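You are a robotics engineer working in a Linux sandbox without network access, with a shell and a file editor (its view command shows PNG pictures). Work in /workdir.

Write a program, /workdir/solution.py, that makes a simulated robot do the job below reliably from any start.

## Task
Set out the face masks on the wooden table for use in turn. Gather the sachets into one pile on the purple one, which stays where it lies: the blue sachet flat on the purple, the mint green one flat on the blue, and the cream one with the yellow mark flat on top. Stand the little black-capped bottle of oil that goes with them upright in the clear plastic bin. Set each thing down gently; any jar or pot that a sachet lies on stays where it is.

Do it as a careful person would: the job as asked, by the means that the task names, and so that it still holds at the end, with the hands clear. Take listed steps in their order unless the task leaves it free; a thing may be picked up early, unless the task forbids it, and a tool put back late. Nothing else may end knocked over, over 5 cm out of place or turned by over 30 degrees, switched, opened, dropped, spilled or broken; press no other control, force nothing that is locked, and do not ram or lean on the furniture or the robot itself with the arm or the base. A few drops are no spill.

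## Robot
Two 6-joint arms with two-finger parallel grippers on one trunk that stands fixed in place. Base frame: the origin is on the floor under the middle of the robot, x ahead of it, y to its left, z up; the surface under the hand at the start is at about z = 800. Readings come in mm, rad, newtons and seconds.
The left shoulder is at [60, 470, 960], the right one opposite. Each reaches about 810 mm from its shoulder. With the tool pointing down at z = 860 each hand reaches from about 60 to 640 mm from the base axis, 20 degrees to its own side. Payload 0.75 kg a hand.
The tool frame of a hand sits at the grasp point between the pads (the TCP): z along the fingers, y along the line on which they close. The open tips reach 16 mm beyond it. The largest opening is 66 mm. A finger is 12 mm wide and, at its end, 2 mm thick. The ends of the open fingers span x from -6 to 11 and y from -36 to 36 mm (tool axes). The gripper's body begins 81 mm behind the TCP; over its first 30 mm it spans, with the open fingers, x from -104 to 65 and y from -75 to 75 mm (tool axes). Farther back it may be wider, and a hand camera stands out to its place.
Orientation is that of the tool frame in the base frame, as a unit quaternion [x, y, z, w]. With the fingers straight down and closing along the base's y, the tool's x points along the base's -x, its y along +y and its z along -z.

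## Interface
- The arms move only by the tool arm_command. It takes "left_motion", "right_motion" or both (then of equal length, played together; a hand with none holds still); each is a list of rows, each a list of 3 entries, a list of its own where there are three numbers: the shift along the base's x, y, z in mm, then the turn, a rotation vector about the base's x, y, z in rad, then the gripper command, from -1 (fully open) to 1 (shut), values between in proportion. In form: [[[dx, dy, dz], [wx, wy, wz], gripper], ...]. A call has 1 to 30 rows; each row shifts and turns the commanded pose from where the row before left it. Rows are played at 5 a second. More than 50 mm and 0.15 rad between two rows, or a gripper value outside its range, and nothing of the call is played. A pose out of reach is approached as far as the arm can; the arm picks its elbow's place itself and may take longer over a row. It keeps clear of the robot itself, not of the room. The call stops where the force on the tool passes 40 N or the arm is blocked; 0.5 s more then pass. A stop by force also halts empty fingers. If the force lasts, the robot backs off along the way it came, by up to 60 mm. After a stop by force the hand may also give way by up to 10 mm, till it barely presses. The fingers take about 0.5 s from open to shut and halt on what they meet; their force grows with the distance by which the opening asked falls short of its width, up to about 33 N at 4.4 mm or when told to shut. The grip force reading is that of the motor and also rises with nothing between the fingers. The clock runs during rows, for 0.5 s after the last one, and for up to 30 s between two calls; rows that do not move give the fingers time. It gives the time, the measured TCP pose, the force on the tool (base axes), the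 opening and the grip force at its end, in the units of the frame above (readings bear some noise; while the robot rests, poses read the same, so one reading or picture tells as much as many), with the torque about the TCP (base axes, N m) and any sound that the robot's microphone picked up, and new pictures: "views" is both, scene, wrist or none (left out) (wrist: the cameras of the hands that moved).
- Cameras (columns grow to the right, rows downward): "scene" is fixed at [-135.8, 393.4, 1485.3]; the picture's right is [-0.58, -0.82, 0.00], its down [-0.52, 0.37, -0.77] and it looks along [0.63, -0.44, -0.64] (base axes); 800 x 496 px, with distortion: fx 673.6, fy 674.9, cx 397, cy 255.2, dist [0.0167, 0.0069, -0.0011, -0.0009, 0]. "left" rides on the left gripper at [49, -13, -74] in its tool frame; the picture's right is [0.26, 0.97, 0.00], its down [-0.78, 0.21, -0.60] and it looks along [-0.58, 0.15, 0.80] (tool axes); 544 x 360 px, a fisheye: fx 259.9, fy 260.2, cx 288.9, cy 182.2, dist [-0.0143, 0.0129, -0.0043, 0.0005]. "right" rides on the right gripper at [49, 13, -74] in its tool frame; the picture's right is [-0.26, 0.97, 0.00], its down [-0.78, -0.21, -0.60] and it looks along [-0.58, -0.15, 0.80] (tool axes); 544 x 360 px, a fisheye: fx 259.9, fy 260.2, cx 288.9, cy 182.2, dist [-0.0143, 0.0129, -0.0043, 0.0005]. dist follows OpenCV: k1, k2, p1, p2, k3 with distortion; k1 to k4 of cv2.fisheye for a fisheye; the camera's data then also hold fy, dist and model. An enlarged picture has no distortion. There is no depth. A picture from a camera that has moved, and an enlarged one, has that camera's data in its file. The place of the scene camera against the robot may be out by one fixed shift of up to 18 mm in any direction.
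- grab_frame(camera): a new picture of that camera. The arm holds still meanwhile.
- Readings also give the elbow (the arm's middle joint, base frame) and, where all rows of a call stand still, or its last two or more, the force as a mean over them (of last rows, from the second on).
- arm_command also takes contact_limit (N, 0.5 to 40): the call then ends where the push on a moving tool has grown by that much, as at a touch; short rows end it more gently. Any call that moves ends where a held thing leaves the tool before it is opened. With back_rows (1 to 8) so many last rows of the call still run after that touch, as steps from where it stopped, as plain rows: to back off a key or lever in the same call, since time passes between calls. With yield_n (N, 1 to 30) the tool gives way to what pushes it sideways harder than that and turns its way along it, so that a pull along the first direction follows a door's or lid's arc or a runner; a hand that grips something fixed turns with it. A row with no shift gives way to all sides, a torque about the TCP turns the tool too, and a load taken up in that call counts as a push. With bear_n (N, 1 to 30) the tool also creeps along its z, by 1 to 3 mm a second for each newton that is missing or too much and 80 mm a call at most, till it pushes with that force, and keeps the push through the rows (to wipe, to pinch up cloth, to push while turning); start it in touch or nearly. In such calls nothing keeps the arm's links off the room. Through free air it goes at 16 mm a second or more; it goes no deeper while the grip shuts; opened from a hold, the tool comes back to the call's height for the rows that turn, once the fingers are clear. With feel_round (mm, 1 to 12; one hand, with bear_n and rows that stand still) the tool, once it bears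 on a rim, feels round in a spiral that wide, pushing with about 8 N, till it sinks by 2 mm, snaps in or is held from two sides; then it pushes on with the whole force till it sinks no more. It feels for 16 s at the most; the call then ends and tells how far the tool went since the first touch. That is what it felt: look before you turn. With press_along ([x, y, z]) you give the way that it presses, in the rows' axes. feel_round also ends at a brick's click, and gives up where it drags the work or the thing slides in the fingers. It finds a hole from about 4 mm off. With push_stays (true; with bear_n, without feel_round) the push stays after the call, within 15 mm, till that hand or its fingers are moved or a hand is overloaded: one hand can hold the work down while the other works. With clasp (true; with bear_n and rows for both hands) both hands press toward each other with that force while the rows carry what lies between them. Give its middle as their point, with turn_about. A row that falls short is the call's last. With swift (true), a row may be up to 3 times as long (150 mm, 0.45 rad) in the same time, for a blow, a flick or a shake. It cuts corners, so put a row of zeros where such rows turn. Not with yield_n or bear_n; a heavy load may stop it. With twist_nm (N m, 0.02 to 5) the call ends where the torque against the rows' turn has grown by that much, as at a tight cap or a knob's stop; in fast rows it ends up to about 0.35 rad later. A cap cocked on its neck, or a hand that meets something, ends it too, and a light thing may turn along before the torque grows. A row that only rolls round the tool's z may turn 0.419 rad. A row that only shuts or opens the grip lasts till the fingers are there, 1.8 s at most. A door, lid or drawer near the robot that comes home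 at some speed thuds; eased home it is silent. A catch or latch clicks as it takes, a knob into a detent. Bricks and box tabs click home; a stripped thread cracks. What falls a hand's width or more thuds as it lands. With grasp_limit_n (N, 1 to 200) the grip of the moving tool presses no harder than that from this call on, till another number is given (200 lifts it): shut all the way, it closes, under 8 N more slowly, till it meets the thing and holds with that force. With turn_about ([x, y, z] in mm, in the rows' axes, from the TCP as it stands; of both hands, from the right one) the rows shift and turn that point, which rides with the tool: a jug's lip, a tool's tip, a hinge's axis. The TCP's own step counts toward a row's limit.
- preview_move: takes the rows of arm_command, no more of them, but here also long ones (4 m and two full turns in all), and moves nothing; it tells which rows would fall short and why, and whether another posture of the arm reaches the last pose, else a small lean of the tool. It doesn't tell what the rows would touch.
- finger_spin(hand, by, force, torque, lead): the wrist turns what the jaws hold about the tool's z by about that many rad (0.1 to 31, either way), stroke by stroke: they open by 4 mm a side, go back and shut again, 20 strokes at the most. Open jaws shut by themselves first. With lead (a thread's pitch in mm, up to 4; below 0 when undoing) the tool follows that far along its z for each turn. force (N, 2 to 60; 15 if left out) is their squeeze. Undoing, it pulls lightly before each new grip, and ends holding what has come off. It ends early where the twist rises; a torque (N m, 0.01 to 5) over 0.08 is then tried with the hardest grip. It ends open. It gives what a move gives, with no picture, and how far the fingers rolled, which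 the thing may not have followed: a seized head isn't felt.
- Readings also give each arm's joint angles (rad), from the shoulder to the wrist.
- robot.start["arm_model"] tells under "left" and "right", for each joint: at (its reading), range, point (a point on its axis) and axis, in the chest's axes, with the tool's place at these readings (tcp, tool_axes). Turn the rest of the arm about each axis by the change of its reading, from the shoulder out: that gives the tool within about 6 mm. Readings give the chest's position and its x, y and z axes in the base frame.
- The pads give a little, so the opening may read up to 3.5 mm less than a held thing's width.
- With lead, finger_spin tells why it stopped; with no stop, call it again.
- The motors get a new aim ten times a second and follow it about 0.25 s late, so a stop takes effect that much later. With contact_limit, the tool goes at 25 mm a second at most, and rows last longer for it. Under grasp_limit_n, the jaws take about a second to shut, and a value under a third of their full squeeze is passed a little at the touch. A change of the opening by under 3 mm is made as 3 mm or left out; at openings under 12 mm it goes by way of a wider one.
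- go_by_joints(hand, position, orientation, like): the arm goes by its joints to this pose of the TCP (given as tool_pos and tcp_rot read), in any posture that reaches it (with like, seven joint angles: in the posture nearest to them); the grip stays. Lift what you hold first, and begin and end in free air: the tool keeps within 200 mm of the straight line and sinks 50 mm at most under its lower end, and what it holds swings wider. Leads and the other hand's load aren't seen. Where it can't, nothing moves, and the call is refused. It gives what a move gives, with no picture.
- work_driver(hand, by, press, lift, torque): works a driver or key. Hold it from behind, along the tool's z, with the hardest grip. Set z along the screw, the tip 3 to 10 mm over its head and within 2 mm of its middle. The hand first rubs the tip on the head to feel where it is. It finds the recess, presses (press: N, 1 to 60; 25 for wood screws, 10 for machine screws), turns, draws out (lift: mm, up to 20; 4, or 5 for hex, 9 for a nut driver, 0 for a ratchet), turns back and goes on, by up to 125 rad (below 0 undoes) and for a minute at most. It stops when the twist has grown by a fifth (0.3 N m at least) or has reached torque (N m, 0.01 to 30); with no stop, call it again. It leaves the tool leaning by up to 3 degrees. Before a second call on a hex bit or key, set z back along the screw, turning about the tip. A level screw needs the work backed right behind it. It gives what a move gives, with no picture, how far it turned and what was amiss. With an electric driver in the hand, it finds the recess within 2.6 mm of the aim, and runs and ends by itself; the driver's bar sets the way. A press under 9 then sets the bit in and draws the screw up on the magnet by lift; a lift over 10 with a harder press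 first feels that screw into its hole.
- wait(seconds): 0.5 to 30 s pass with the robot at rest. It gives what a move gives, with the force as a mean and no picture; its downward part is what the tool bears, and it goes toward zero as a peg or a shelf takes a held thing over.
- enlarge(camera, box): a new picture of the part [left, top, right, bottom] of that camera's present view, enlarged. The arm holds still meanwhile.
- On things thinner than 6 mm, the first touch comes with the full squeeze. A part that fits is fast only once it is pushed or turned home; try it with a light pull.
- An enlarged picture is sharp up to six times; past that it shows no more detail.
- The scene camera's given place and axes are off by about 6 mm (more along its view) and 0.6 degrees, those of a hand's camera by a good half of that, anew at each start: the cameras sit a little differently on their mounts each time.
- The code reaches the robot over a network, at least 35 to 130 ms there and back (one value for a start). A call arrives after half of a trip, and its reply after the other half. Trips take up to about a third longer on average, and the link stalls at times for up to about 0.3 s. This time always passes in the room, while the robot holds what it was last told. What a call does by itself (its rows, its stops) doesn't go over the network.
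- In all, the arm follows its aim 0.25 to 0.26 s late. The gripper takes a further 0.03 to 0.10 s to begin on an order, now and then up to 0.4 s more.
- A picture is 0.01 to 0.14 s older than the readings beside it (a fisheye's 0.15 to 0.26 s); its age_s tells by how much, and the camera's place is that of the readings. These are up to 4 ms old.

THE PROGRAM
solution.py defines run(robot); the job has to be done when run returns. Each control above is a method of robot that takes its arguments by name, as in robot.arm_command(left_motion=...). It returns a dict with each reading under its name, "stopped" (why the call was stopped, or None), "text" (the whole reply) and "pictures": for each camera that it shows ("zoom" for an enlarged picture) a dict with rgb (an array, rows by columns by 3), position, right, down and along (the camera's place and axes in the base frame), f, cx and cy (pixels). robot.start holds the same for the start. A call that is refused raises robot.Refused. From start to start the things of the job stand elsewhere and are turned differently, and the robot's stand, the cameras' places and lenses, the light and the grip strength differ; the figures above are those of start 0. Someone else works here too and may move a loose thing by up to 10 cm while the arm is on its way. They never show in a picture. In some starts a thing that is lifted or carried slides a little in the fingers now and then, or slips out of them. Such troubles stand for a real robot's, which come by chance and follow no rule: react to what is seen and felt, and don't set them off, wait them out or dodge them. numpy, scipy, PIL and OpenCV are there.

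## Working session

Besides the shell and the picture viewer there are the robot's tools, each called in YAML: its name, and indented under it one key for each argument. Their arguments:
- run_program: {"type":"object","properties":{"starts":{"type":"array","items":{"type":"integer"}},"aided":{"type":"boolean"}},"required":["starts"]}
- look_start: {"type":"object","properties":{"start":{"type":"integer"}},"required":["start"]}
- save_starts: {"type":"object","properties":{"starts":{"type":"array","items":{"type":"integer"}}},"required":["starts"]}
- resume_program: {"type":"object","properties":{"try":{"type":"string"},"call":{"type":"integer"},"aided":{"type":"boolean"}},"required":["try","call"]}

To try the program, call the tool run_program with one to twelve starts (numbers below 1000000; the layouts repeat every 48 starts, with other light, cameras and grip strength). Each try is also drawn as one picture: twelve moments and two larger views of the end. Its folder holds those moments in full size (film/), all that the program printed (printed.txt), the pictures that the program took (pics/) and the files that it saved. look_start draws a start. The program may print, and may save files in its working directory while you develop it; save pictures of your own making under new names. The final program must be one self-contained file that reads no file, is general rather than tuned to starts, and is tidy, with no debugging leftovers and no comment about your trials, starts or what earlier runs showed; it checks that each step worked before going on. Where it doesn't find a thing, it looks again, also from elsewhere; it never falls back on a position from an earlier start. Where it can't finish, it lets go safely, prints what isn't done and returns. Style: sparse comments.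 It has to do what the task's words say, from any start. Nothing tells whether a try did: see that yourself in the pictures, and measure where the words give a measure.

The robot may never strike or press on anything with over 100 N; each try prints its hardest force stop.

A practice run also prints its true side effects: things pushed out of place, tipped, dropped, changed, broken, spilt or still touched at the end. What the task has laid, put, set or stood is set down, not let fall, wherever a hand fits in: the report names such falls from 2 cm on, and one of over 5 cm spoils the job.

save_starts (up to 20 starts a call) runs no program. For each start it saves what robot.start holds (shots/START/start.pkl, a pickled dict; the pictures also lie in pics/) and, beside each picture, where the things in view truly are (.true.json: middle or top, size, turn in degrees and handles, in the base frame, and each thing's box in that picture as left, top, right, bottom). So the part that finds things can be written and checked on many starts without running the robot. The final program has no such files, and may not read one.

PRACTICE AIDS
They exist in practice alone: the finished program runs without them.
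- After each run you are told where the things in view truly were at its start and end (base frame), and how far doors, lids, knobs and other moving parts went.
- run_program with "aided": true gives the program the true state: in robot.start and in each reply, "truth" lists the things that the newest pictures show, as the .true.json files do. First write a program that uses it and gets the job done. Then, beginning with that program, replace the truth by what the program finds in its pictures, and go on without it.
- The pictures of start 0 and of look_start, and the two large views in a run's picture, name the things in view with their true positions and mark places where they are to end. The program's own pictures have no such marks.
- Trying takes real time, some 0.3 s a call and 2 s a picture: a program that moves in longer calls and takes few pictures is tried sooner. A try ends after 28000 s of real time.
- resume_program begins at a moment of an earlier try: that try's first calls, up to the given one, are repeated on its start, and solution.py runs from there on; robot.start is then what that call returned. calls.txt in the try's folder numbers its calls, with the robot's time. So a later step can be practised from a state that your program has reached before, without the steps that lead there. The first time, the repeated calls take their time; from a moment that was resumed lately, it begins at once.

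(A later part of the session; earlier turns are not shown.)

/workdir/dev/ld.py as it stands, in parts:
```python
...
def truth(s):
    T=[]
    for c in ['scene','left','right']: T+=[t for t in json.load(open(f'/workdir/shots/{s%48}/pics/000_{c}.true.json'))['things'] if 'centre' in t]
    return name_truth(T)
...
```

View /workdir/view/a.png

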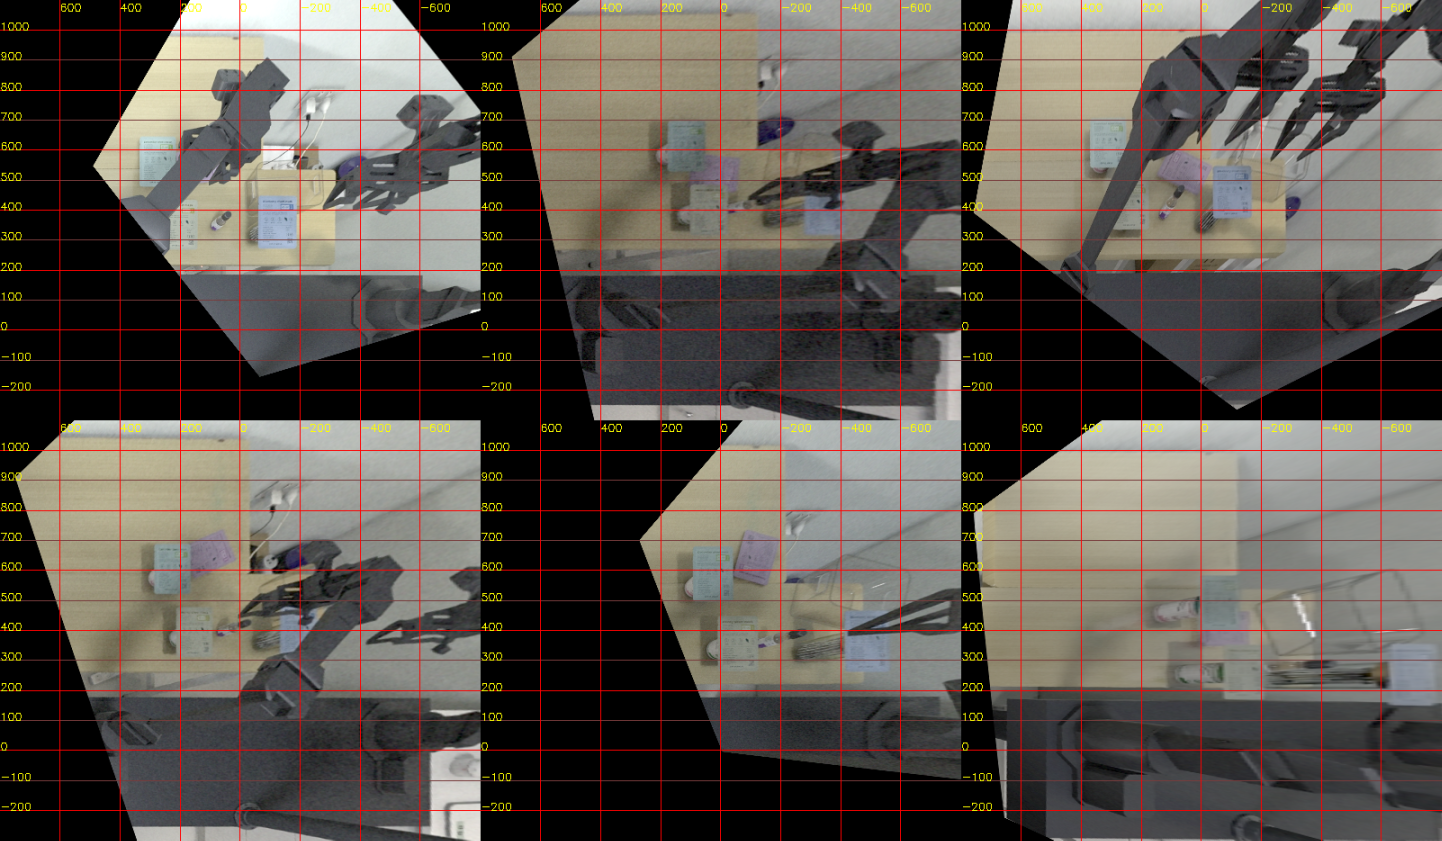

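```bash
cd /workdir; ls; ls dev runs; wc -l dev/*.py; cat dev/base.py
```

```text
dev
pics
runs
shots
solution.py
start0
tools
view
dev:
arm.py
base.py
e1.py
e2.py
e3.py
e4.py
e5.py
e6.py
ld.py
vis.py

runs:
002_start1
005_start0
006_start0
007_start0
008_start17
009_start17
010_start15
010_start17
010_start5
011_start15
011_start17
011_start19
011_start5
   66 dev/arm.py
   93 dev/base.py
   25 dev/e1.py
   32 dev/e2.py
   16 dev/e3.py
   41 dev/e4.py
   38 dev/e5.py
   52 dev/e6.py
   32 dev/ld.py
   99 dev/vis.py
  494 total
import numpy as np, cv2, pickle, time
from scipy.spatial.transform import Rotation as Rot

def rv(v): return Rot.from_rotvec(np.asarray(v,float)).as_matrix()
def logR(R): return Rot.from_matrix(R).as_rotvec()
def Rz(a): c,s=np.cos(a),np.sin(a); return np.array([[c,-s,0],[s,c,0],[0,0,1.]])
def Ry(a): c,s=np.cos(a),np.sin(a); return np.array([[c,0,s],[0,1,0],[-s,0,c]])
def Rx(a): c,s=np.cos(a),np.sin(a); return np.array([[1,0,0],[0,c,-s],[0,s,c]])
LO=np.array([-3.054,-1.815,0.035,-3.054,-1.832,-3.054]); HI=np.array([3.054,1.2217,3.106,3.054,2.199,3.054])
L1,A1,L2,L3=305.85,0.1959,300.,199.8
SH={'left':np.array([60,470,960.]),'right':np.array([60,-470,960.])}
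SG={'left':np.array([-1,1,1,-1,1,-1.]),'right':np.ones(6)}
def q6(q7): return np.array(q7,float)[[0,1,3,4,5,6]]
def q7(q): return [float(v) for v in (q[0],q[1],0,q[2],q[3],q[4],q[5])]
def fk(h,q):
    q=q*SG[h]
    R0=Rz(q[0]); e=SH[h]+R0@Ry(q[1]+A1)@[0,0,L1]
    R1=R0@Ry(q[1]+q[2]); w=e+R1[:,2]*L2
    R=R1@Rz(q[3])@Ry(q[4])@Rz(q[5])
    return w+R[:,2]*L3,R
def ik(h,p,R):
    w=p-R[:,2]*L3-SH[h]; a=np.arctan2(w[1],w[0]); r=np.hypot(w[0],w[1]); d=np.hypot(r,w[2])
    c=(d*d-L1*L1-L2*L2)/(2*L1*L2)
    if abs(c)>1: return []
    b=np.arccos(c); u=np.arctan2(r,w[2])-np.arctan2(L2*np.sin(b),L1+L2*np.cos(b))
    q2=u-A1; q3=b+A1
    M=(Rz(a)@Ry(q2+q3)).T@R
    out=[]
    for s in (1,-1):
        q5=s*np.arccos(np.clip(M[2,2],-1,1)); q4=np.arctan2(s*M[1,2],s*M[0,2]); q6_=np.arctan2(s*M[2,1],-s*M[2,0])
        q=np.array([a,q2,q3,q4,q5,q6_])*SG[h]
        if (q>LO).all() and (q<HI).all(): out.append(q)
    return out
DOWN=np.diag([-1.,1,-1])
def toolR(yaw,pitch,up):
    z=np.array([np.cos(yaw)*np.cos(pitch),np.sin(yaw)*np.cos(pitch),-np.sin(pitch)])
    y=up*np.array([np.cos(yaw)*np.sin(pitch),np.sin(yaw)*np.sin(pitch),np.cos(pitch)])
    return np.column_stack([np.cross(y,z),y,z])
class Bot:
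    def __init__(s,robot):
        s.r=robot; s.last=robot.start; s.log=[]; s.cmd={}; s.g={'left':-1,'right':-1}
        for h in SH: s.cmd[h]=s.pose(h)
    def pose(s,h): return np.array(s.last[h+'_tool_pos']),Rot.from_quat(s.last[h+'_tcp_rot']).as_matrix()
    def q(s,h): return q6(s.last[h+'_joint angles'])
    def note(s,tag,r):
        if 'left_tool_pos' in r: s.last=r
        s.log.append((tag,dict(r),{h:s.cmd[h] for h in SH})); return r
    def save(s): pickle.dump(s.log,open('log.pkl','wb'))
    def rows(s,h,poses,grips=None,**kw):
        p0,R0=s.cmd[h]; rows=[]
        for i,(p,R) in enumerate(poses):
            if grips is not None: s.g[h]=grips[i]
            rows.append([[float(v) for v in p-p0],[float(v) for v in logR(R@R0.T)],float(s.g[h])]); p0,R0=p,R
        for i in range(0,len(rows),30):
            r=s.r.arm_command(**{h+'_motion':rows[i:i+30]},**kw)
            s.cmd[h]=poses[min(i+30,len(rows))-1]
            s.note('move',r)
            if r['stopped']:
                print('STOP',r['stopped']); s.cmd[h]=s.pose(h); break
        return r
    def line(s,h,p,R=None,g=None,step=30,turn=.12,hold=1,**kw):
        p0,R0=s.cmd[h]; p=np.array(p,float); R=R0 if R is None else R; w=logR(R@R0.T)
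        n=max(1,int(np.ceil(max(np.linalg.norm(p-p0)/step,np.linalg.norm(w)/turn))))
        g0=s.g[h]; g=g0 if g is None else g
        ts=list(np.arange(1,n+1)/n)+[1]*hold
        return s.rows(h,[(p0+(p-p0)*t,rv(w*t)@R0) for t in ts],[g0+(g-g0)*t for t in ts],**kw)
    def jline(s,h,q,q0=None,**kw):
        if q0 is None: q0=min(ik(h,*s.cmd[h]),key=lambda c:np.abs(c-s.q(h)).sum())
        for n in range(1,200):
            P=[fk(h,q0+(q-q0)*t) for t in np.arange(0,n+1)/n]
            if all(np.linalg.norm(a[0]-b[0])<35 and np.linalg.norm(logR(a[1]@b[1].T))<.13 for a,b in zip(P,P[1:])) and np.abs(q-q0).max()/n<.14: break
        return s.rows(h,P[1:]+P[-1:],**kw)
    def joints(s,h,q):
        p,R=fk(h,q)
        r=s.r.go_by_joints(hand=h,position=[float(v) for v in p],orientation=[float(v) for v in Rot.from_matrix(R).as_quat()],like=q7(q))
        s.cmd[h]=(p,R); return s.note('joints',r)
    def grab(s,c,tag=None): return s.note(tag or c,s.r.grab_frame(camera=c))
    def zoom(s,c,box,tag=None): return s.note(tag or c+'z',s.r.enlarge(camera=c,box=[int(v) for v in np.clip(box,0,[800,496,800,496] if c=='scene' else [544,360,544,360])]))
    def err(s,h):
        p,R=s.pose(h); pc,Rc=s.cmd[h]
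        return '%s p %s dp %s dR %s q %s F %s w %.1f'%(h,p.round(0),(p-pc).round(1),np.degrees(logR(R@Rc.T)).round(1),s.q(h).round(2),s.last[h+'_ft_force'],s.last[h+'_width'])
def project(cam,P):
    P=np.asarray(P,float); X=(P-cam['position'])@np.column_stack([cam['right'],cam['down'],cam['along']])
    d=cam.get('dist'); f=cam['f']; fy=cam.get('fy',f)
    if cam.get('model')=='fisheye':
        r=np.hypot(X[...,0],X[...,1])+1e-9; t=np.arctan2(r,X[...,2]); k=t*(1+d[0]*t**2+d[1]*t**4+d[2]*t**6+d[3]*t**8)/r
        x,y=X[...,0]*k,X[...,1]*k
    else:
        x,y=X[...,0]/X[...,2],X[...,1]/X[...,2]
        if d is not None and len(d):
            r2=x*x+y*y; k=1+d[0]*r2+d[1]*r2*r2+d[4]*r2**3
            x,y=x*k+2*d[2]*x*y+d[3]*(r2+2*x*x),y*k+d[2]*(r2+2*y*y)+2*d[3]*x*y
    return np.stack([f*x+cam['cx'],fy*y+cam['cy']],-1)
```

```bash
cd /workdir; cat dev/vis.py; cat dev/arm.py; cat dev/e6.py; cat dev/ld.py
```

```text
from scipy.optimize import least_squares
from scipy.ndimage import uniform_filter1d
HUE={'purple':(.04,.50),'blue':(-.222,.52),'mint':(-.255,.32),'cream':(-.12,.20)}
GREY=np.array([-.10,.32]); HALF=np.array([79.,57.5])
def outline(n=(14,10),inset=11):
    P=[];N=[]
    for ax in (0,1):
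        for s in (1,-1):
            for t in np.linspace(-HALF[ax]+inset,HALF[ax]-inset,n[ax]):
                p=np.zeros(3); p[ax]=t; p[1-ax]=s*HALF[1-ax]; v=np.zeros(3); v[1-ax]=s
                P.append(p); N.append(v)
    return np.array(P),np.array(N)
EP,EN=outline((24,18))
def sample(img,uv):
    sh=uv.shape[:-1]; u=uv.reshape(-1,2).astype(np.float32); n=len(u); pad=1000-n%1000
    u=np.r_[u,np.zeros((pad,2),np.float32)].reshape(-1,1000,2)
    o=cv2.remap(img,u[...,0],u[...,1],cv2.INTER_LINEAR,borderValue=0)
    return o.reshape(n+pad,*img.shape[2:])[:n].reshape(*sh,*img.shape[2:])
def finger_pts(w):
    out=[]
    for s in (1,-1):
        P=[[x,s*(w/2+y),z] for z,xs,ys in ((16,(-6,9),(0,2.5)),(-40,(-24,20),(5,25)),(-55,(-30,27),(6,27)),(-78,(-23,19),(7,27))) for x in xs for y in ys]
        out.append(np.array(P,float))
    return out
class View:
    def __init__(s,cam,tool=None,width=66):
        s.cam=cam; s.tool=tool; s.e=np.zeros(6); s.pivot=np.array(cam['position'],float) if tool is None else tool[0]
        im=cv2.GaussianBlur(cam['rgb'].astype(np.float32),(0,0),.7)+1; s.im=im
        L=np.log(im); F=np.dstack([L[...,0]-L[...,1],L[...,2]-L[...,1]])
        Fs=cv2.blur(F,(5,5)); wood=(Fs[...,0]-Fs[...,1]>.3)&(Fs[...,1]<-.2)&(im[...,1]>30)&(Fs[...,0]<.2)
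        s.F=F-np.median(Fs[wood],0); s.lum=im[...,1]/np.median(im[...,1][wood])
        s.ok=np.ones(F.shape[:2],np.float32)
        if tool is not None:
            for P in finger_pts(width):
                P=(P[:,None]+(P[None]-P[:,None])*np.linspace(0,1,7)[:,None,None,None]).reshape(-1,3)
                cv2.fillConvexPoly(s.ok,cv2.convexHull(project(cam,P@tool[1].T+tool[0]).astype(np.int32)),0)
            if cam.get('model')=='fisheye':
                y,x=np.indices(s.ok.shape); s.ok[np.hypot(x-cam['cx'],y-cam['cy'])>1.05*cam['f']]=0
        s.M={}
    def member(s,name):
        if name not in s.M:
            c=np.array(HUE[name]); d=(GREY-c); t=np.clip((s.F-c)@d/(d@d),-.5,.35)
            r=np.linalg.norm(s.F-c-t[...,None]*d,axis=-1)
            s.M[name]=(np.clip((.11-r)/.06,0,1)*np.clip((s.lum-.25)/.15,0,1)).astype(np.float32)
        return s.M[name]
    def px(s,P,e=None):
        e=s.e if e is None else e
        return project(s.cam,(P-s.pivot-e[:3])@rv(e[3:])+s.pivot)
    def eye(s): return rv(s.e[3:])@(s.cam['position']-s.pivot)+s.pivot+s.e[:3]
def place(o,P): return P@Rz(o[3]).T+o[:3]
def hidden(v,P,W,name):
    eye=v.eye(); h=np.zeros(len(P),bool)
    for k,o in W.items():
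        if k==name or k not in HUE: continue
        t=(o[2]-eye[2])/(P[:,2]-eye[2]); X=(eye+t[:,None]*(P-eye)-o[:3])@Rz(o[3])
        h|=(t>0)&(t<1)&(np.abs(X[:,:2])<HALF+3).all(1)
    return h
def edges(v,name,W,reach):
    o=W[name]; P=place(o,EP); N=EN@Rz(o[3]).T; T=np.cross(N,[0,0,1.])
    uv=v.px(P); t=v.px(P+T)-uv; n=np.c_[t[:,1],-t[:,0]]; n/=np.linalg.norm(n,axis=1)[:,None]
    n*=np.sign(((v.px(P+N)-uv)*n).sum(1))[:,None]; t/=np.linalg.norm(t,axis=1)[:,None]
    k=6; s=np.arange(-reach-k/2,reach+k/2+.1,.5)
    G=uv[:,None,None]+s[None,:,None,None]*n[:,None,None]+np.array([-1.,0,1])[None,None,:,None]*t[:,None,None]
    m=sample(v.member(name),G).mean(2); ok=sample(v.ok,G).min(2); c=sample(v.im,G).mean(2)
    cs=np.c_[np.zeros(len(m)),np.cumsum(m,1)]; i=np.arange(k,len(s)-k+1)
    sc=(2*cs[:,i]-cs[:,i-k]-cs[:,i+k])/k
    j=i[np.argmax(sc-.15*np.abs(s[i])/reach,1)]; a=np.arange(len(m)); good=(sc[a,j-k]>.45)&~hidden(v,P,W,name)
    win=j[:,None]+np.arange(-k,k); good&=ok[a[:,None],win].min(1)>.99
    c=c[a[:,None],win]; ci,co=c[:,:2].mean(1),c[:,-2:].mean(1); d=ci-co
    f=np.clip(((c-co[:,None])*d[:,None]).sum(-1)/((d*d).sum(-1)[:,None]+1e-6),0,1)
    pos=s[j-k]-.25+.5*f.sum(1)
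    good&=~((co[:,1]<.45*ci[:,1])&(co[:,2]>.85*co[:,1]))
    return EP[good],(uv+pos[:,None]*n)[good],n[good]
def coarse(v,W,names,span=.13):
    g=np.mgrid[-72:73:12,-50:51:12.5].reshape(2,-1).T; inner=np.c_[g,0*g[:,0]]; ring=(EP+EN*8)[::2]
    eye=v.eye(); best=[]; c=v.cam; A=np.arange(-span,span+.001,.013)
    sets=[]
    for k in names:
        for Q,w in ((inner,1/len(inner)),(ring,-.7/len(ring))):
            P=place(W[k],Q); sets.append((k,P[~hidden(v,P,W,k)],w))
    E=[]
    for a in A:
        for b in A:
            R=rv(a*c['right']+b*c['down']); E.append(np.r_[R@(v.pivot+v.e[:3]-eye)+eye-v.pivot,logR(R@rv(v.e[3:]))])
    sc=np.zeros(len(E))
    for k,P,w in sets:
        uv=np.array([v.px(P,e) for e in E]); sc+=w*((sample(v.member(k),uv)-.3)*sample(v.ok,uv)).sum(1)
    v.e=E[int(np.argmax(sc))]
def localise(v,W,names,sig=(8,.06)):
    coarse(v,W,names); S=np.repeat(sig,3)
    for reach in (14,8,4,3):
        D=[(place(W[k],m),y,n) for k in names for m,y,n in [edges(v,k,W,reach)]]
        P,y,n=[np.concatenate(x) for x in zip(*D)]
        def res(e):
            r=((v.px(P,e)-y)*n).sum(1); c=reach/5
            return np.r_[np.sign(r)*c*np.sqrt(np.log1p((r/c)**2))/1.0,e/S]
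        v.e=least_squares(res,v.e,x_scale=S).x
    r=((v.px(P)-y)*n).sum(1)
    return len(r),np.median(np.abs(r)) if len(r) else 9,y
class Arm:
    def __init__(s,b,h):
        s.b=b; s.h=h; s.aim=b.pose(h); s.way=np.zeros(6); s.bias=np.zeros((2,6)); s.g=-1.; s.e=np.zeros(6)
    @property
    def q(s): return s.b.q(s.h)
    def lag(s,q,way):
        r=L1*np.sin(q[1]+A1)+L2*np.sin(q[1]+q[2])
        plus=np.array([-3.5,4,-2,-7,-6,-7])*1e-3+s.bias[0]; minus=np.array([3.5,.1*r,14,7,6,7])*1e-3+s.bias[1]
        return plus*(1+way)/2+minus*(1-way)/2
    def follow(s,path,grips=None,**kw):
        prev=s.q; poses=[]; G=[]; last=s.aim
        for i,q in enumerate(path):
            s.way=np.clip(s.way+(q-prev)/.002,-1,1); prev=q; P=fk(s.h,q-s.lag(q,s.way)); w=logR(P[1]@last[1].T)
            n=int(max(np.linalg.norm(P[0]-last[0])/48,np.linalg.norm(w)/.145))+1
            for t in np.arange(1,n+1)/n: poses.append((last[0]+(P[0]-last[0])*t,rv(w*t)@last[1])); G.append(s.g if grips is None else grips[i])
            last=P
        s.b.cmd[s.h]=s.aim; r=s.b.rows(s.h,poses,G,**kw); s.aim=s.b.cmd[s.h]; s.g=G[-1]
        m=[l for l in r['text'].split('\n') if 'out of reach' in l or 'stopped in' in l]
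        if m: raise RuntimeError(m[0])
        return r
    def settle(s,q,tol=1.5):
        for i in range(4):
            a,b=fk(s.h,q),fk(s.h,s.q); d=np.linalg.norm(a[0]-b[0]); w=np.linalg.norm(logR(a[1]@b[1].T))
            pass
            if d<tol and w<.017 or i==3: break
            err=s.q-q
            s.bias[0]+=np.where(s.way>.9,err,0)*.7; s.bias[1]+=np.where(s.way<-.9,err,0)*.7
            s.follow([q])
    def solve(s,p,R,near=None):
        near=s.q if near is None else near
        S=ik(s.h,p-s.e[:3],rv(-s.e[3:])@R); return min(S,key=lambda q:abs(q-near).sum())
    def true(s):
        p,R=fk(s.h,s.q); return p+s.e[:3],rv(s.e[3:])@R
    def line(s,p,R,g=None,step=12,exact=True,**kw):
        p0,R0=s.true(); w=logR(R@R0.T); n=int(max(np.linalg.norm(p-p0)/step,np.linalg.norm(w)/.06))+1; Q=[]; q=s.q
        T=np.arange(1,n+1)/n
        for t in T: 
            q1=s.solve(p0+(p-p0)*t,rv(w*t)@R0,q)
            if abs(q1-q).max()>.4: raise RuntimeError('jump %s %s'%(q,q1))
            q=q1; Q.append(q)
        r=s.follow(Q,None if g is None else list(s.g+(g-s.g)*T),**kw)
        if exact: s.settle(q)
        return r
    def joints(s,q):
        s.way[:]=0; s.bias[:]=0; s.b.joints(s.h,q-s.lag(q,s.way)); s.aim=s.b.cmd[s.h]
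    def grip(s,g0,g1,n,**kw):
        s.b.cmd[s.h]=s.aim; s.g=g1; return s.b.rows(s.h,[s.aim]*n,list(np.linspace(g0,g1,n+1)[1:]),**kw)
def name_truth(T):
    o={}; S=sorted({(tuple(t['centre']),t['yaw']) for t in T if t['name']=='face mask sachet' and 'centre' in t})
    for c,y in S:
        n='blue' if c[2]>880 else 'purple' if c[2]<820 else 'mint' if 'cream' in o else 'cream'
        o[n]=np.array([c[0],c[1],c[2]+.5,np.radians(y+90)])
    return o

def branch(h,keys):
    best=None
    for q0 in ik(h,*keys[0]):
        q=q0; m=9
        for (p0,R0),(p,R) in zip(keys,keys[1:]):
            w=logR(R@R0.T)
            for t in np.linspace(0,1,15)[1:]:
                S=[c for c in ik(h,p0+(p-p0)*t,rv(w*t)@R0) if c[4]*q0[4]>0]
                if not S or abs(S[0]-q).max()>.8: m=-9; break
                q=S[0]; m=min(m,(q-LO).min(),(HI-q).min(),abs(q[4]))
        if best is None or m>best[0]: best=(m,q0)
    print('branch margin',best[0]); return best[1]
def run(robot):
    np.set_printoptions(suppress=True,linewidth=200)
    b=Bot(robot); W=name_truth(robot.start['truth'])
    var={112:0,130:1,165:2,80:3}[int(W['cream'][1])]
    try:
        b.line('left',[300,250,1150]); b.line('right',[330,-150,1150])
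        A=Arm(b,'left'); A.aim=b.cmd['left']; h='left'
        o=W['mint']
        def look():
            r=b.grab(h); v=View(r['pictures'][h],b.pose(h),b.last[h+'_width']); v.e=A.e.copy(); n,m,_=localise(v,W,list(W)); A.e=v.e
        def snap(tag,pic=False):
            p,R=A.true()
            if pic: u,v=project(robot.start['pictures']['scene'],p); r=b.zoom('scene',[u-110,v-40,u+110,v+97],'snap')
            r=b.grab(h,'hand')
            T=[t for t in r['truth'] if t['name']=='face mask sachet' and 'centre' in t]; t=min(T,key=lambda t:np.linalg.norm(t['centre']-p))
            H=np.column_stack([R[:,0]*[1,1,0],np.cross([0,0,1],R[:,0]),[0,0,1]]); H[:,1]*=np.sign(H[:,1]@d)
            tip=p+R[:,2]*15
            print('%-6s'%tag,'tip',tip.round().astype(int),'p%.0f'%np.degrees(np.arcsin(-R[2,2])),'w',b.last[h+'_width'],((np.array([t['centre']]+t.get('corners',[]))-tip)@H).round().astype(int).tolist())
            return t
        yaw=-np.pi/2; edge=o[:3]+[0,57.5,0]; d0=17; L=115; lim=200; steep=70; end=45
        if var==1: lim=6
        if var==2: steep=40; end=40
        if var==3: yaw=-.15; edge=o[:3]+[-79,11,0]; d0=36; L=158; steep=60
        th=np.radians(15); R=toolR(yaw,th,-1); d=np.array([np.cos(yaw),np.sin(yaw),0]); Z=np.array([0,0,1.])
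        def at(depth,z,w,R): return edge+d*depth+Z*z-R[:,2]*15-R[:,1]*w/2
        def T(tip,deg,yaw=yaw): R=toolR(yaw,np.radians(deg),-1); return tip-R[:,2]*15,R
        p=at(d0,-12,46,R); tip=edge+d*d0+Z*6; F=L-d0
        if var==3: d=np.array([1.,0,0])
        K=[(p-d*70+[0,0,110],R),(p-d*(d0+25)+[0,0,60],R),(p-d*(d0+15),R),(p,R),T(tip,15),T(tip+Z*50+d*10,30),T(tip+Z*(F+30)+d*20,steep)]
        y2=yaw if var<3 else -.6
        if var==3: d2=np.array([np.cos(y2+.15),np.sin(y2+.15),0])
        else: d2=d
        far=np.array([o[0],o[1]+120,803]) if var<3 else np.array([o[0]+90,o[1]+170,803])
        K+=[T(far+Z*(F+60),steep,y2),T(far+Z*(F+5),steep,y2)]
        arc=[T(far-d2*F*np.cos(be)+Z*(F*np.sin(be)+4),end+(steep-end)*be/1.57,y2) for be in np.radians([70,50,30,15,3])]
        q=branch(h,K+arc); A.joints(q)
        A.line(*K[1],g=1-46/33); look()
        A.line(*K[2]); look()
        A.line(*K[3],step=8); snap('in')
        A.line(*K[4],g=1-14/33,step=3,exact=False)
        A.grip(A.g,1,5,grasp_limit_n=lim); snap('shut')
        A.line(*K[5],exact=False); snap('up')
        A.line(*K[6],exact=False); snap('hang',True)
        A.line(*K[7]); snap('over')
        A.line(*K[8],step=8); snap('near')
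        for i,k in enumerate(arc): A.line(*k,step=8,exact=i>2); snap('arc%d'%i,i in(2,4))
        p,R=arc[-1]
        A.line(p-R[:,1]*7,R,g=1-14/33,exact=False); snap('open')
        A.line(p-R[:,1]*7-d2*(d0+10),R,step=5,exact=False); snap('out')
        A.line(p-d2*(d0+20)+Z*60,R,exact=False); snap('away')
    except RuntimeError as e: print('ERR',e)
    finally: b.save()
import sys; sys.path.insert(0,'/workdir/dev')
from base import *
import glob
np.set_printoptions(suppress=True,precision=3,linewidth=160)
def load(n):
    return pickle.load(open(glob.glob(f'/workdir/runs/{int(n):03d}_*/log.pkl')[0],'rb'))
def show(ims,name,cols=2,scale=1,gain=1):
    ims=[np.clip(i.astype(float)*gain,0,255).astype(np.uint8) for i in ims]
    H=max(i.shape[0] for i in ims); W=max(i.shape[1] for i in ims)
    ims=[cv2.copyMakeBorder(i,0,H-i.shape[0],0,W-i.shape[1],cv2.BORDER_CONSTANT) for i in ims]
    while len(ims)%cols: ims.append(ims[0]*0)
    im=np.vstack([np.hstack(ims[i:i+cols]) for i in range(0,len(ims),cols)])
    if scale!=1: im=cv2.resize(im,None,fx=scale,fy=scale,interpolation=cv2.INTER_AREA)
    cv2.imwrite(f'/workdir/view/{name}.png',im[:,:,::-1])
import json
def truth(s):
    T=[]
    for c in ['scene','left','right']: T+=[t for t in json.load(open(f'/workdir/shots/{s%48}/pics/000_{c}.true.json'))['things'] if 'centre' in t]
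    return name_truth(T)
def name_truth(T):
    o={}; S=sorted({(tuple(t['centre']),t['yaw']) for t in T if t['name']=='face mask sachet' and 'centre' in t})
    for c,y in S:
        n='blue' if c[2]>880 else 'purple' if c[2]<820 else 'mint' if 'cream' in o else 'cream'
        o[n]=np.array([c[0],c[1],c[2]+.5,np.radians(y+90)])
    for t in T:
        if 'centre' not in t: continue
        if t['name']=='oil dropper bottle': o['oil']=np.array([*t['centre'],0.])
        if t['name']=='clear organiser bin': o['bin']=np.array([*t['centre'],np.radians(t['yaw']+90)])
    return o
def start(s): return pickle.load(open(f'/workdir/shots/{s}/start.pkl','rb'))
exec(open('/workdir/dev/vis.py').read())
def toolpose(r,h): return np.array(r[h+'_tool_pos']),Rot.from_quat(r[h+'_tcp_rot']).as_matrix()
```

View /workdir/start0/pics/000_scene.png

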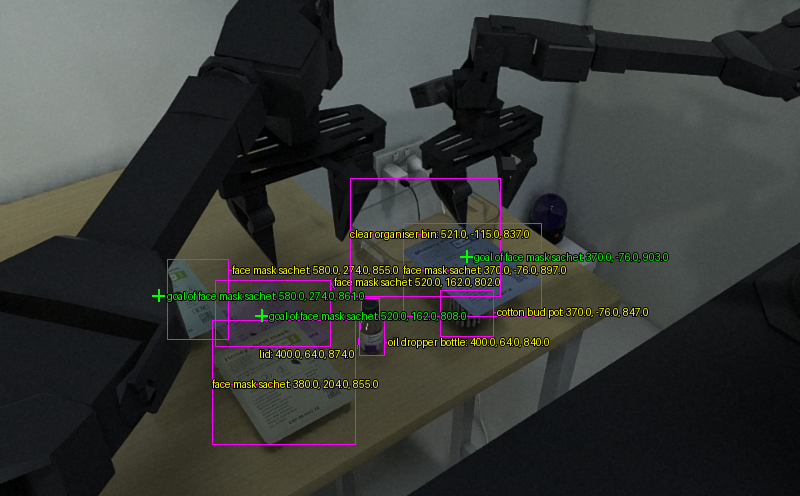

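```bash
cd /workdir; ls tools view shots/3 shots/3/pics runs/011_start17; cat > /tmp/a.py <<'E'
exec(open('/workdir/dev/ld.py').read())
for s in range(48):
    W=truth(s); print(s,' '.join('%s(%d,%d%s)'%(k[:2],W[k][0],W[k][1],',%d'%((np.degrees(W[k][3])+90)%180-90) if k in('purple','bin') else '') for k in ['blue','cream','mint','purple','oil','bin'] if k in W))
E
python /tmp/a.py; cat runs/011_start17/printed.txt
```

```text
runs/011_start17:
calls.txt
film
film.png
log.pkl
pics
printed.txt
solution.py

shots/3:
pics
start.pkl

shots/3/pics:
000_left.json
000_left.png
000_left.true.json
000_right.json
000_right.png
000_right.true.json
000_scene.json
000_scene.png
000_scene.true.json

tools:
lay.py
mont.py

view:
a.png
b.png
m0.png
m1.png
m2.png
m3.png
m4.png
m5.png
m6.png
m7.png
w.png
0 bl(370,-76) cr(380,204) mi(580,274) pu(520,162,6) oi(400,64) bi(521,-115,-86)
1 bl(370,-91) cr(380,189) mi(580,259) pu(559,69,-78) oi(400,49) bi(535,-164,88)
2 bl(370,-76) cr(380,204) mi(580,274) pu(552,138,1) oi(400,64) bi(530,-126,-90)
3 bl(320,-74) cr(330,206) mi(530,276) pu(555,116,-82) oi(350,66) bi(451,-131,-86)
4 bl(420,-74) cr(430,206) mi(630,276) pu(615,119,51) oi(450,66) bi(564,-148,-85)
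5 bl(318,-150) cr(328,130) mi(528,200) pu(532,44,86) oi(348,-10) bi(512,-211,-18)
6 bl(370,-16) cr(380,264) mi(580,334) pu(535,188,-7) oi(400,124) bi(517,-167,-87)
7 bl(254,-200) cr(264,80) mi(464,150) pu(414,-50,-90) oi(284,-60) bi(432,-244,25)
8 bl(370,-21) cr(380,259) mi(580,329) pu(595,160,-74) oi(400,119) bi(524,-116,86)
9 bl(370,-84) cr(380,196) mi(580,266) pu(527,90,28) oi(400,56) bi(530,-134,-90)
10 bl(420,9) cr(430,289) mi(630,359) pu(610,174,-50) oi(450,149) bi(581,-108,82)
11 bl(420,-20) cr(430,260) mi(630,330) pu(628,154,21) oi(450,120) bi(550,-101,86)
12 bl(370,-148) cr(380,132) mi(580,202) pu(520,44,84) oi(400,-8) bi(521,-216,79)
13 bl(370,-21) cr(380,259) mi(580,329) pu(553,44,62) oi(400,119) bi(520,-184,78)
14 bl(370,-58) cr(380,222) mi(580,292) pu(556,114,-60) oi(400,82) bi(516,-106,76)
15 bl(320,-115) cr(330,165) mi(530,235) pu(524,36,21) oi(350,25) bi(397,-276,-8)
16 bl(370,-70) cr(380,210) mi(580,280) pu(561,46,-46) oi(400,70) bi(505,-180,-87)
17 bl(320,-168) cr(330,112) mi(530,182) pu(536,50,80) oi(350,-28) bi(480,-218,-90)
18 bl(370,-37) cr(380,243) mi(580,313) pu(607,97,3) oi(400,103) bi(527,-132,-73)
19 bl(278,-200) cr(288,80) mi(488,150) pu(565,-23,36) oi(308,-60) bi(433,-241,85)
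20 bl(314,-150) cr(324,130) mi(524,200) pu(546,29,57) oi(344,-10) bi(506,-200,-21)
21 bl(370,-71) cr(380,209) mi(580,279) pu(536,114,-28) oi(400,69) bi(527,-109,-88)
22 bl(306,-150) cr(316,130) mi(516,200) pu(575,52,32) oi(336,-10) bi(517,-173,-79)
23 bl(318,-150) cr(328,130) mi(528,200) pu(577,31,42) oi(348,-10) bi(519,-202,70)
24 bl(320,-121) cr(330,159) mi(530,229) pu(551,80,-28) oi(350,19) bi(468,-307,7)
25 bl(370,-109) cr(380,171) mi(580,241) pu(576,20,89) oi(400,31) bi(521,-185,-85)
26 bl(370,9) cr(380,289) mi(580,359) pu(593,180,34) oi(400,149) bi(530,-41,-90)
27 bl(370,-87) cr(380,193) mi(580,263) pu(661,93,-66) oi(400,53) bi(522,-181,-72)
28 bl(320,-246) cr(330,34) mi(530,104) pu(628,-98,-16) oi(350,-106) bi(478,-309,76)
29 bl(420,-91) cr(430,189) mi(630,259) pu(618,62,-46) oi(450,49) bi(556,-184,88)
30 bl(313,-150) cr(323,130) mi(523,200) pu(531,-26,-14) oi(343,-10) bi(486,-213,7)
31 bl(270,-200) cr(280,80) mi(480,150) pu(570,-20,-49) oi(300,-60) bi(436,-237,6)
32 bl(370,-30) cr(380,250) mi(580,320) pu(608,88,-79) oi(400,110) bi(511,-128,-88)
33 bl(370,-139) cr(380,141) mi(580,211) pu(635,62,34) oi(400,1) bi(520,-190,89)
34 bl(420,-19) cr(430,261) mi(630,331) pu(605,156,37) oi(450,121) bi(562,-64,-90)
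35 bl(253,-150) cr(263,130) mi(463,200) pu(476,-7,-5) oi(283,-10) bi(419,-242,3)
36 bl(320,29) cr(330,309) mi(530,379) pu(575,256,-18) oi(350,169) bi(465,-15,-88)
37 bl(370,-66) cr(380,214) mi(580,284) pu(609,52,-76) oi(400,74) bi(522,-176,77)
38 bl(370,-77) cr(380,203) mi(580,273) pu(583,86,38) oi(400,63) bi(529,-134,-83)
39 bl(318,-150) cr(328,130) mi(528,200) pu(556,58,37) oi(348,-10) bi(517,-160,-5)
40 bl(320,-257) cr(330,23) mi(530,93) pu(617,-80,-10) oi(350,-117) bi(469,-298,83)
41 bl(353,-200) cr(363,80) mi(563,150) pu(586,-9,-52) oi(383,-60) bi(526,-259,-68)
42 bl(370,15) cr(380,295) mi(580,365) pu(618,98,3) oi(400,155) bi(517,-124,-4)
43 bl(420,-19) cr(430,261) mi(630,331) pu(646,169,-80) oi(450,121) bi(592,-66,-87)
44 bl(420,-76) cr(430,204) mi(630,274) pu(648,115,-86) oi(450,64) bi(573,-103,71)
45 bl(320,-115) cr(330,165) mi(530,235) pu(585,68,-65) oi(350,25) bi(480,-165,-90)
46 bl(370,-39) cr(380,241) mi(580,311) pu(578,159,-90) oi(400,101) bi(501,-153,-87)
47 bl(320,42) cr(330,322) mi(530,392) pu(515,195,26) oi(350,182) bi(454,-113,-14)
branch margin 0.42169275766744263
in     tip [530 216 866] p15 w 46.2 [[0, 34, -11]]
shut   tip [530 223 860] p15 w 0.8 [[0, 44, -5], [-79, 100, -14], [-78, -13, -5], [77, -12, -4], [77, 101, -13]]
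up     tip [529 211 912] p30 w 0.6 [[5, 31, -34], [-76, -14, -10], [77, -21, 1], [87, 69, -65], [-68, 76, -77]]
hang   tip [528 204 989] p70 w 0.6 [[3, 2, -46], [-67, 6, -112], [-81, -17, -3], [73, -7, 19], [87, 17, -90]]
over   tip [529 302 961] p70 w 0.8 [[2, 2, -46], [-71, 9, -108], [-79, -16, 2], [76, -10, 14], [84, 18, -95]]
near   tip [529 301 906] p70 w 0.6 [[2, 4, -45], [-72, 15, -105], [-78, -11, 5], [76, -9, 15], [83, 17, -95]]
arc0   tip [531 336 901] p65 w 0.6 [[4, 14, -43], [-78, -5, 3], [77, -13, 13], [86, 32, -90], [-69, 41, -99]]
arc1   tip [531 366 884] p59 w 0.6 [[4, 25, -37], [-79, -3, 4], [77, -14, 11], [87, 55, -78], [-68, 70, -81]]
arc2   tip [530 387 857] p53 w 0.8 [[2, 35, -28], [-79, -5, 4], [77, -13, 8], [83, 80, -53], [-72, 89, -53]]
arc3   tip [529 397 833] p49 w 0.8 [[0, 40, -18], [-80, -8, 4], [77, -13, 7], [81, 91, -29], [-76, 96, -29]]
arc4   tip [529 400 811] p46 w 0.8 [[-1, 43, -5], [-77, 100, -10], [-79, -10, 7], [77, -11, 7], [79, 98, -7]]
open   tip [531 393 819] p46 w 13.7 [[0, 46, -12], [-78, 103, -15], [-78, -9, -3], [78, -10, -2], [78, 102, -15]]
out    tip [530 422 815] p46 w 13.7 [[-2, 75, -12], [-80, 131, -11], [-79, 18, -14], [77, 18, -14], [76, 131, -11]]
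away   tip [530 437 871] p47 w 13.7 [[-2, 90, -68], [-80, 146, -67], [-80, 33, -70], [76, 33, -70], [76, 146, -67]]
```

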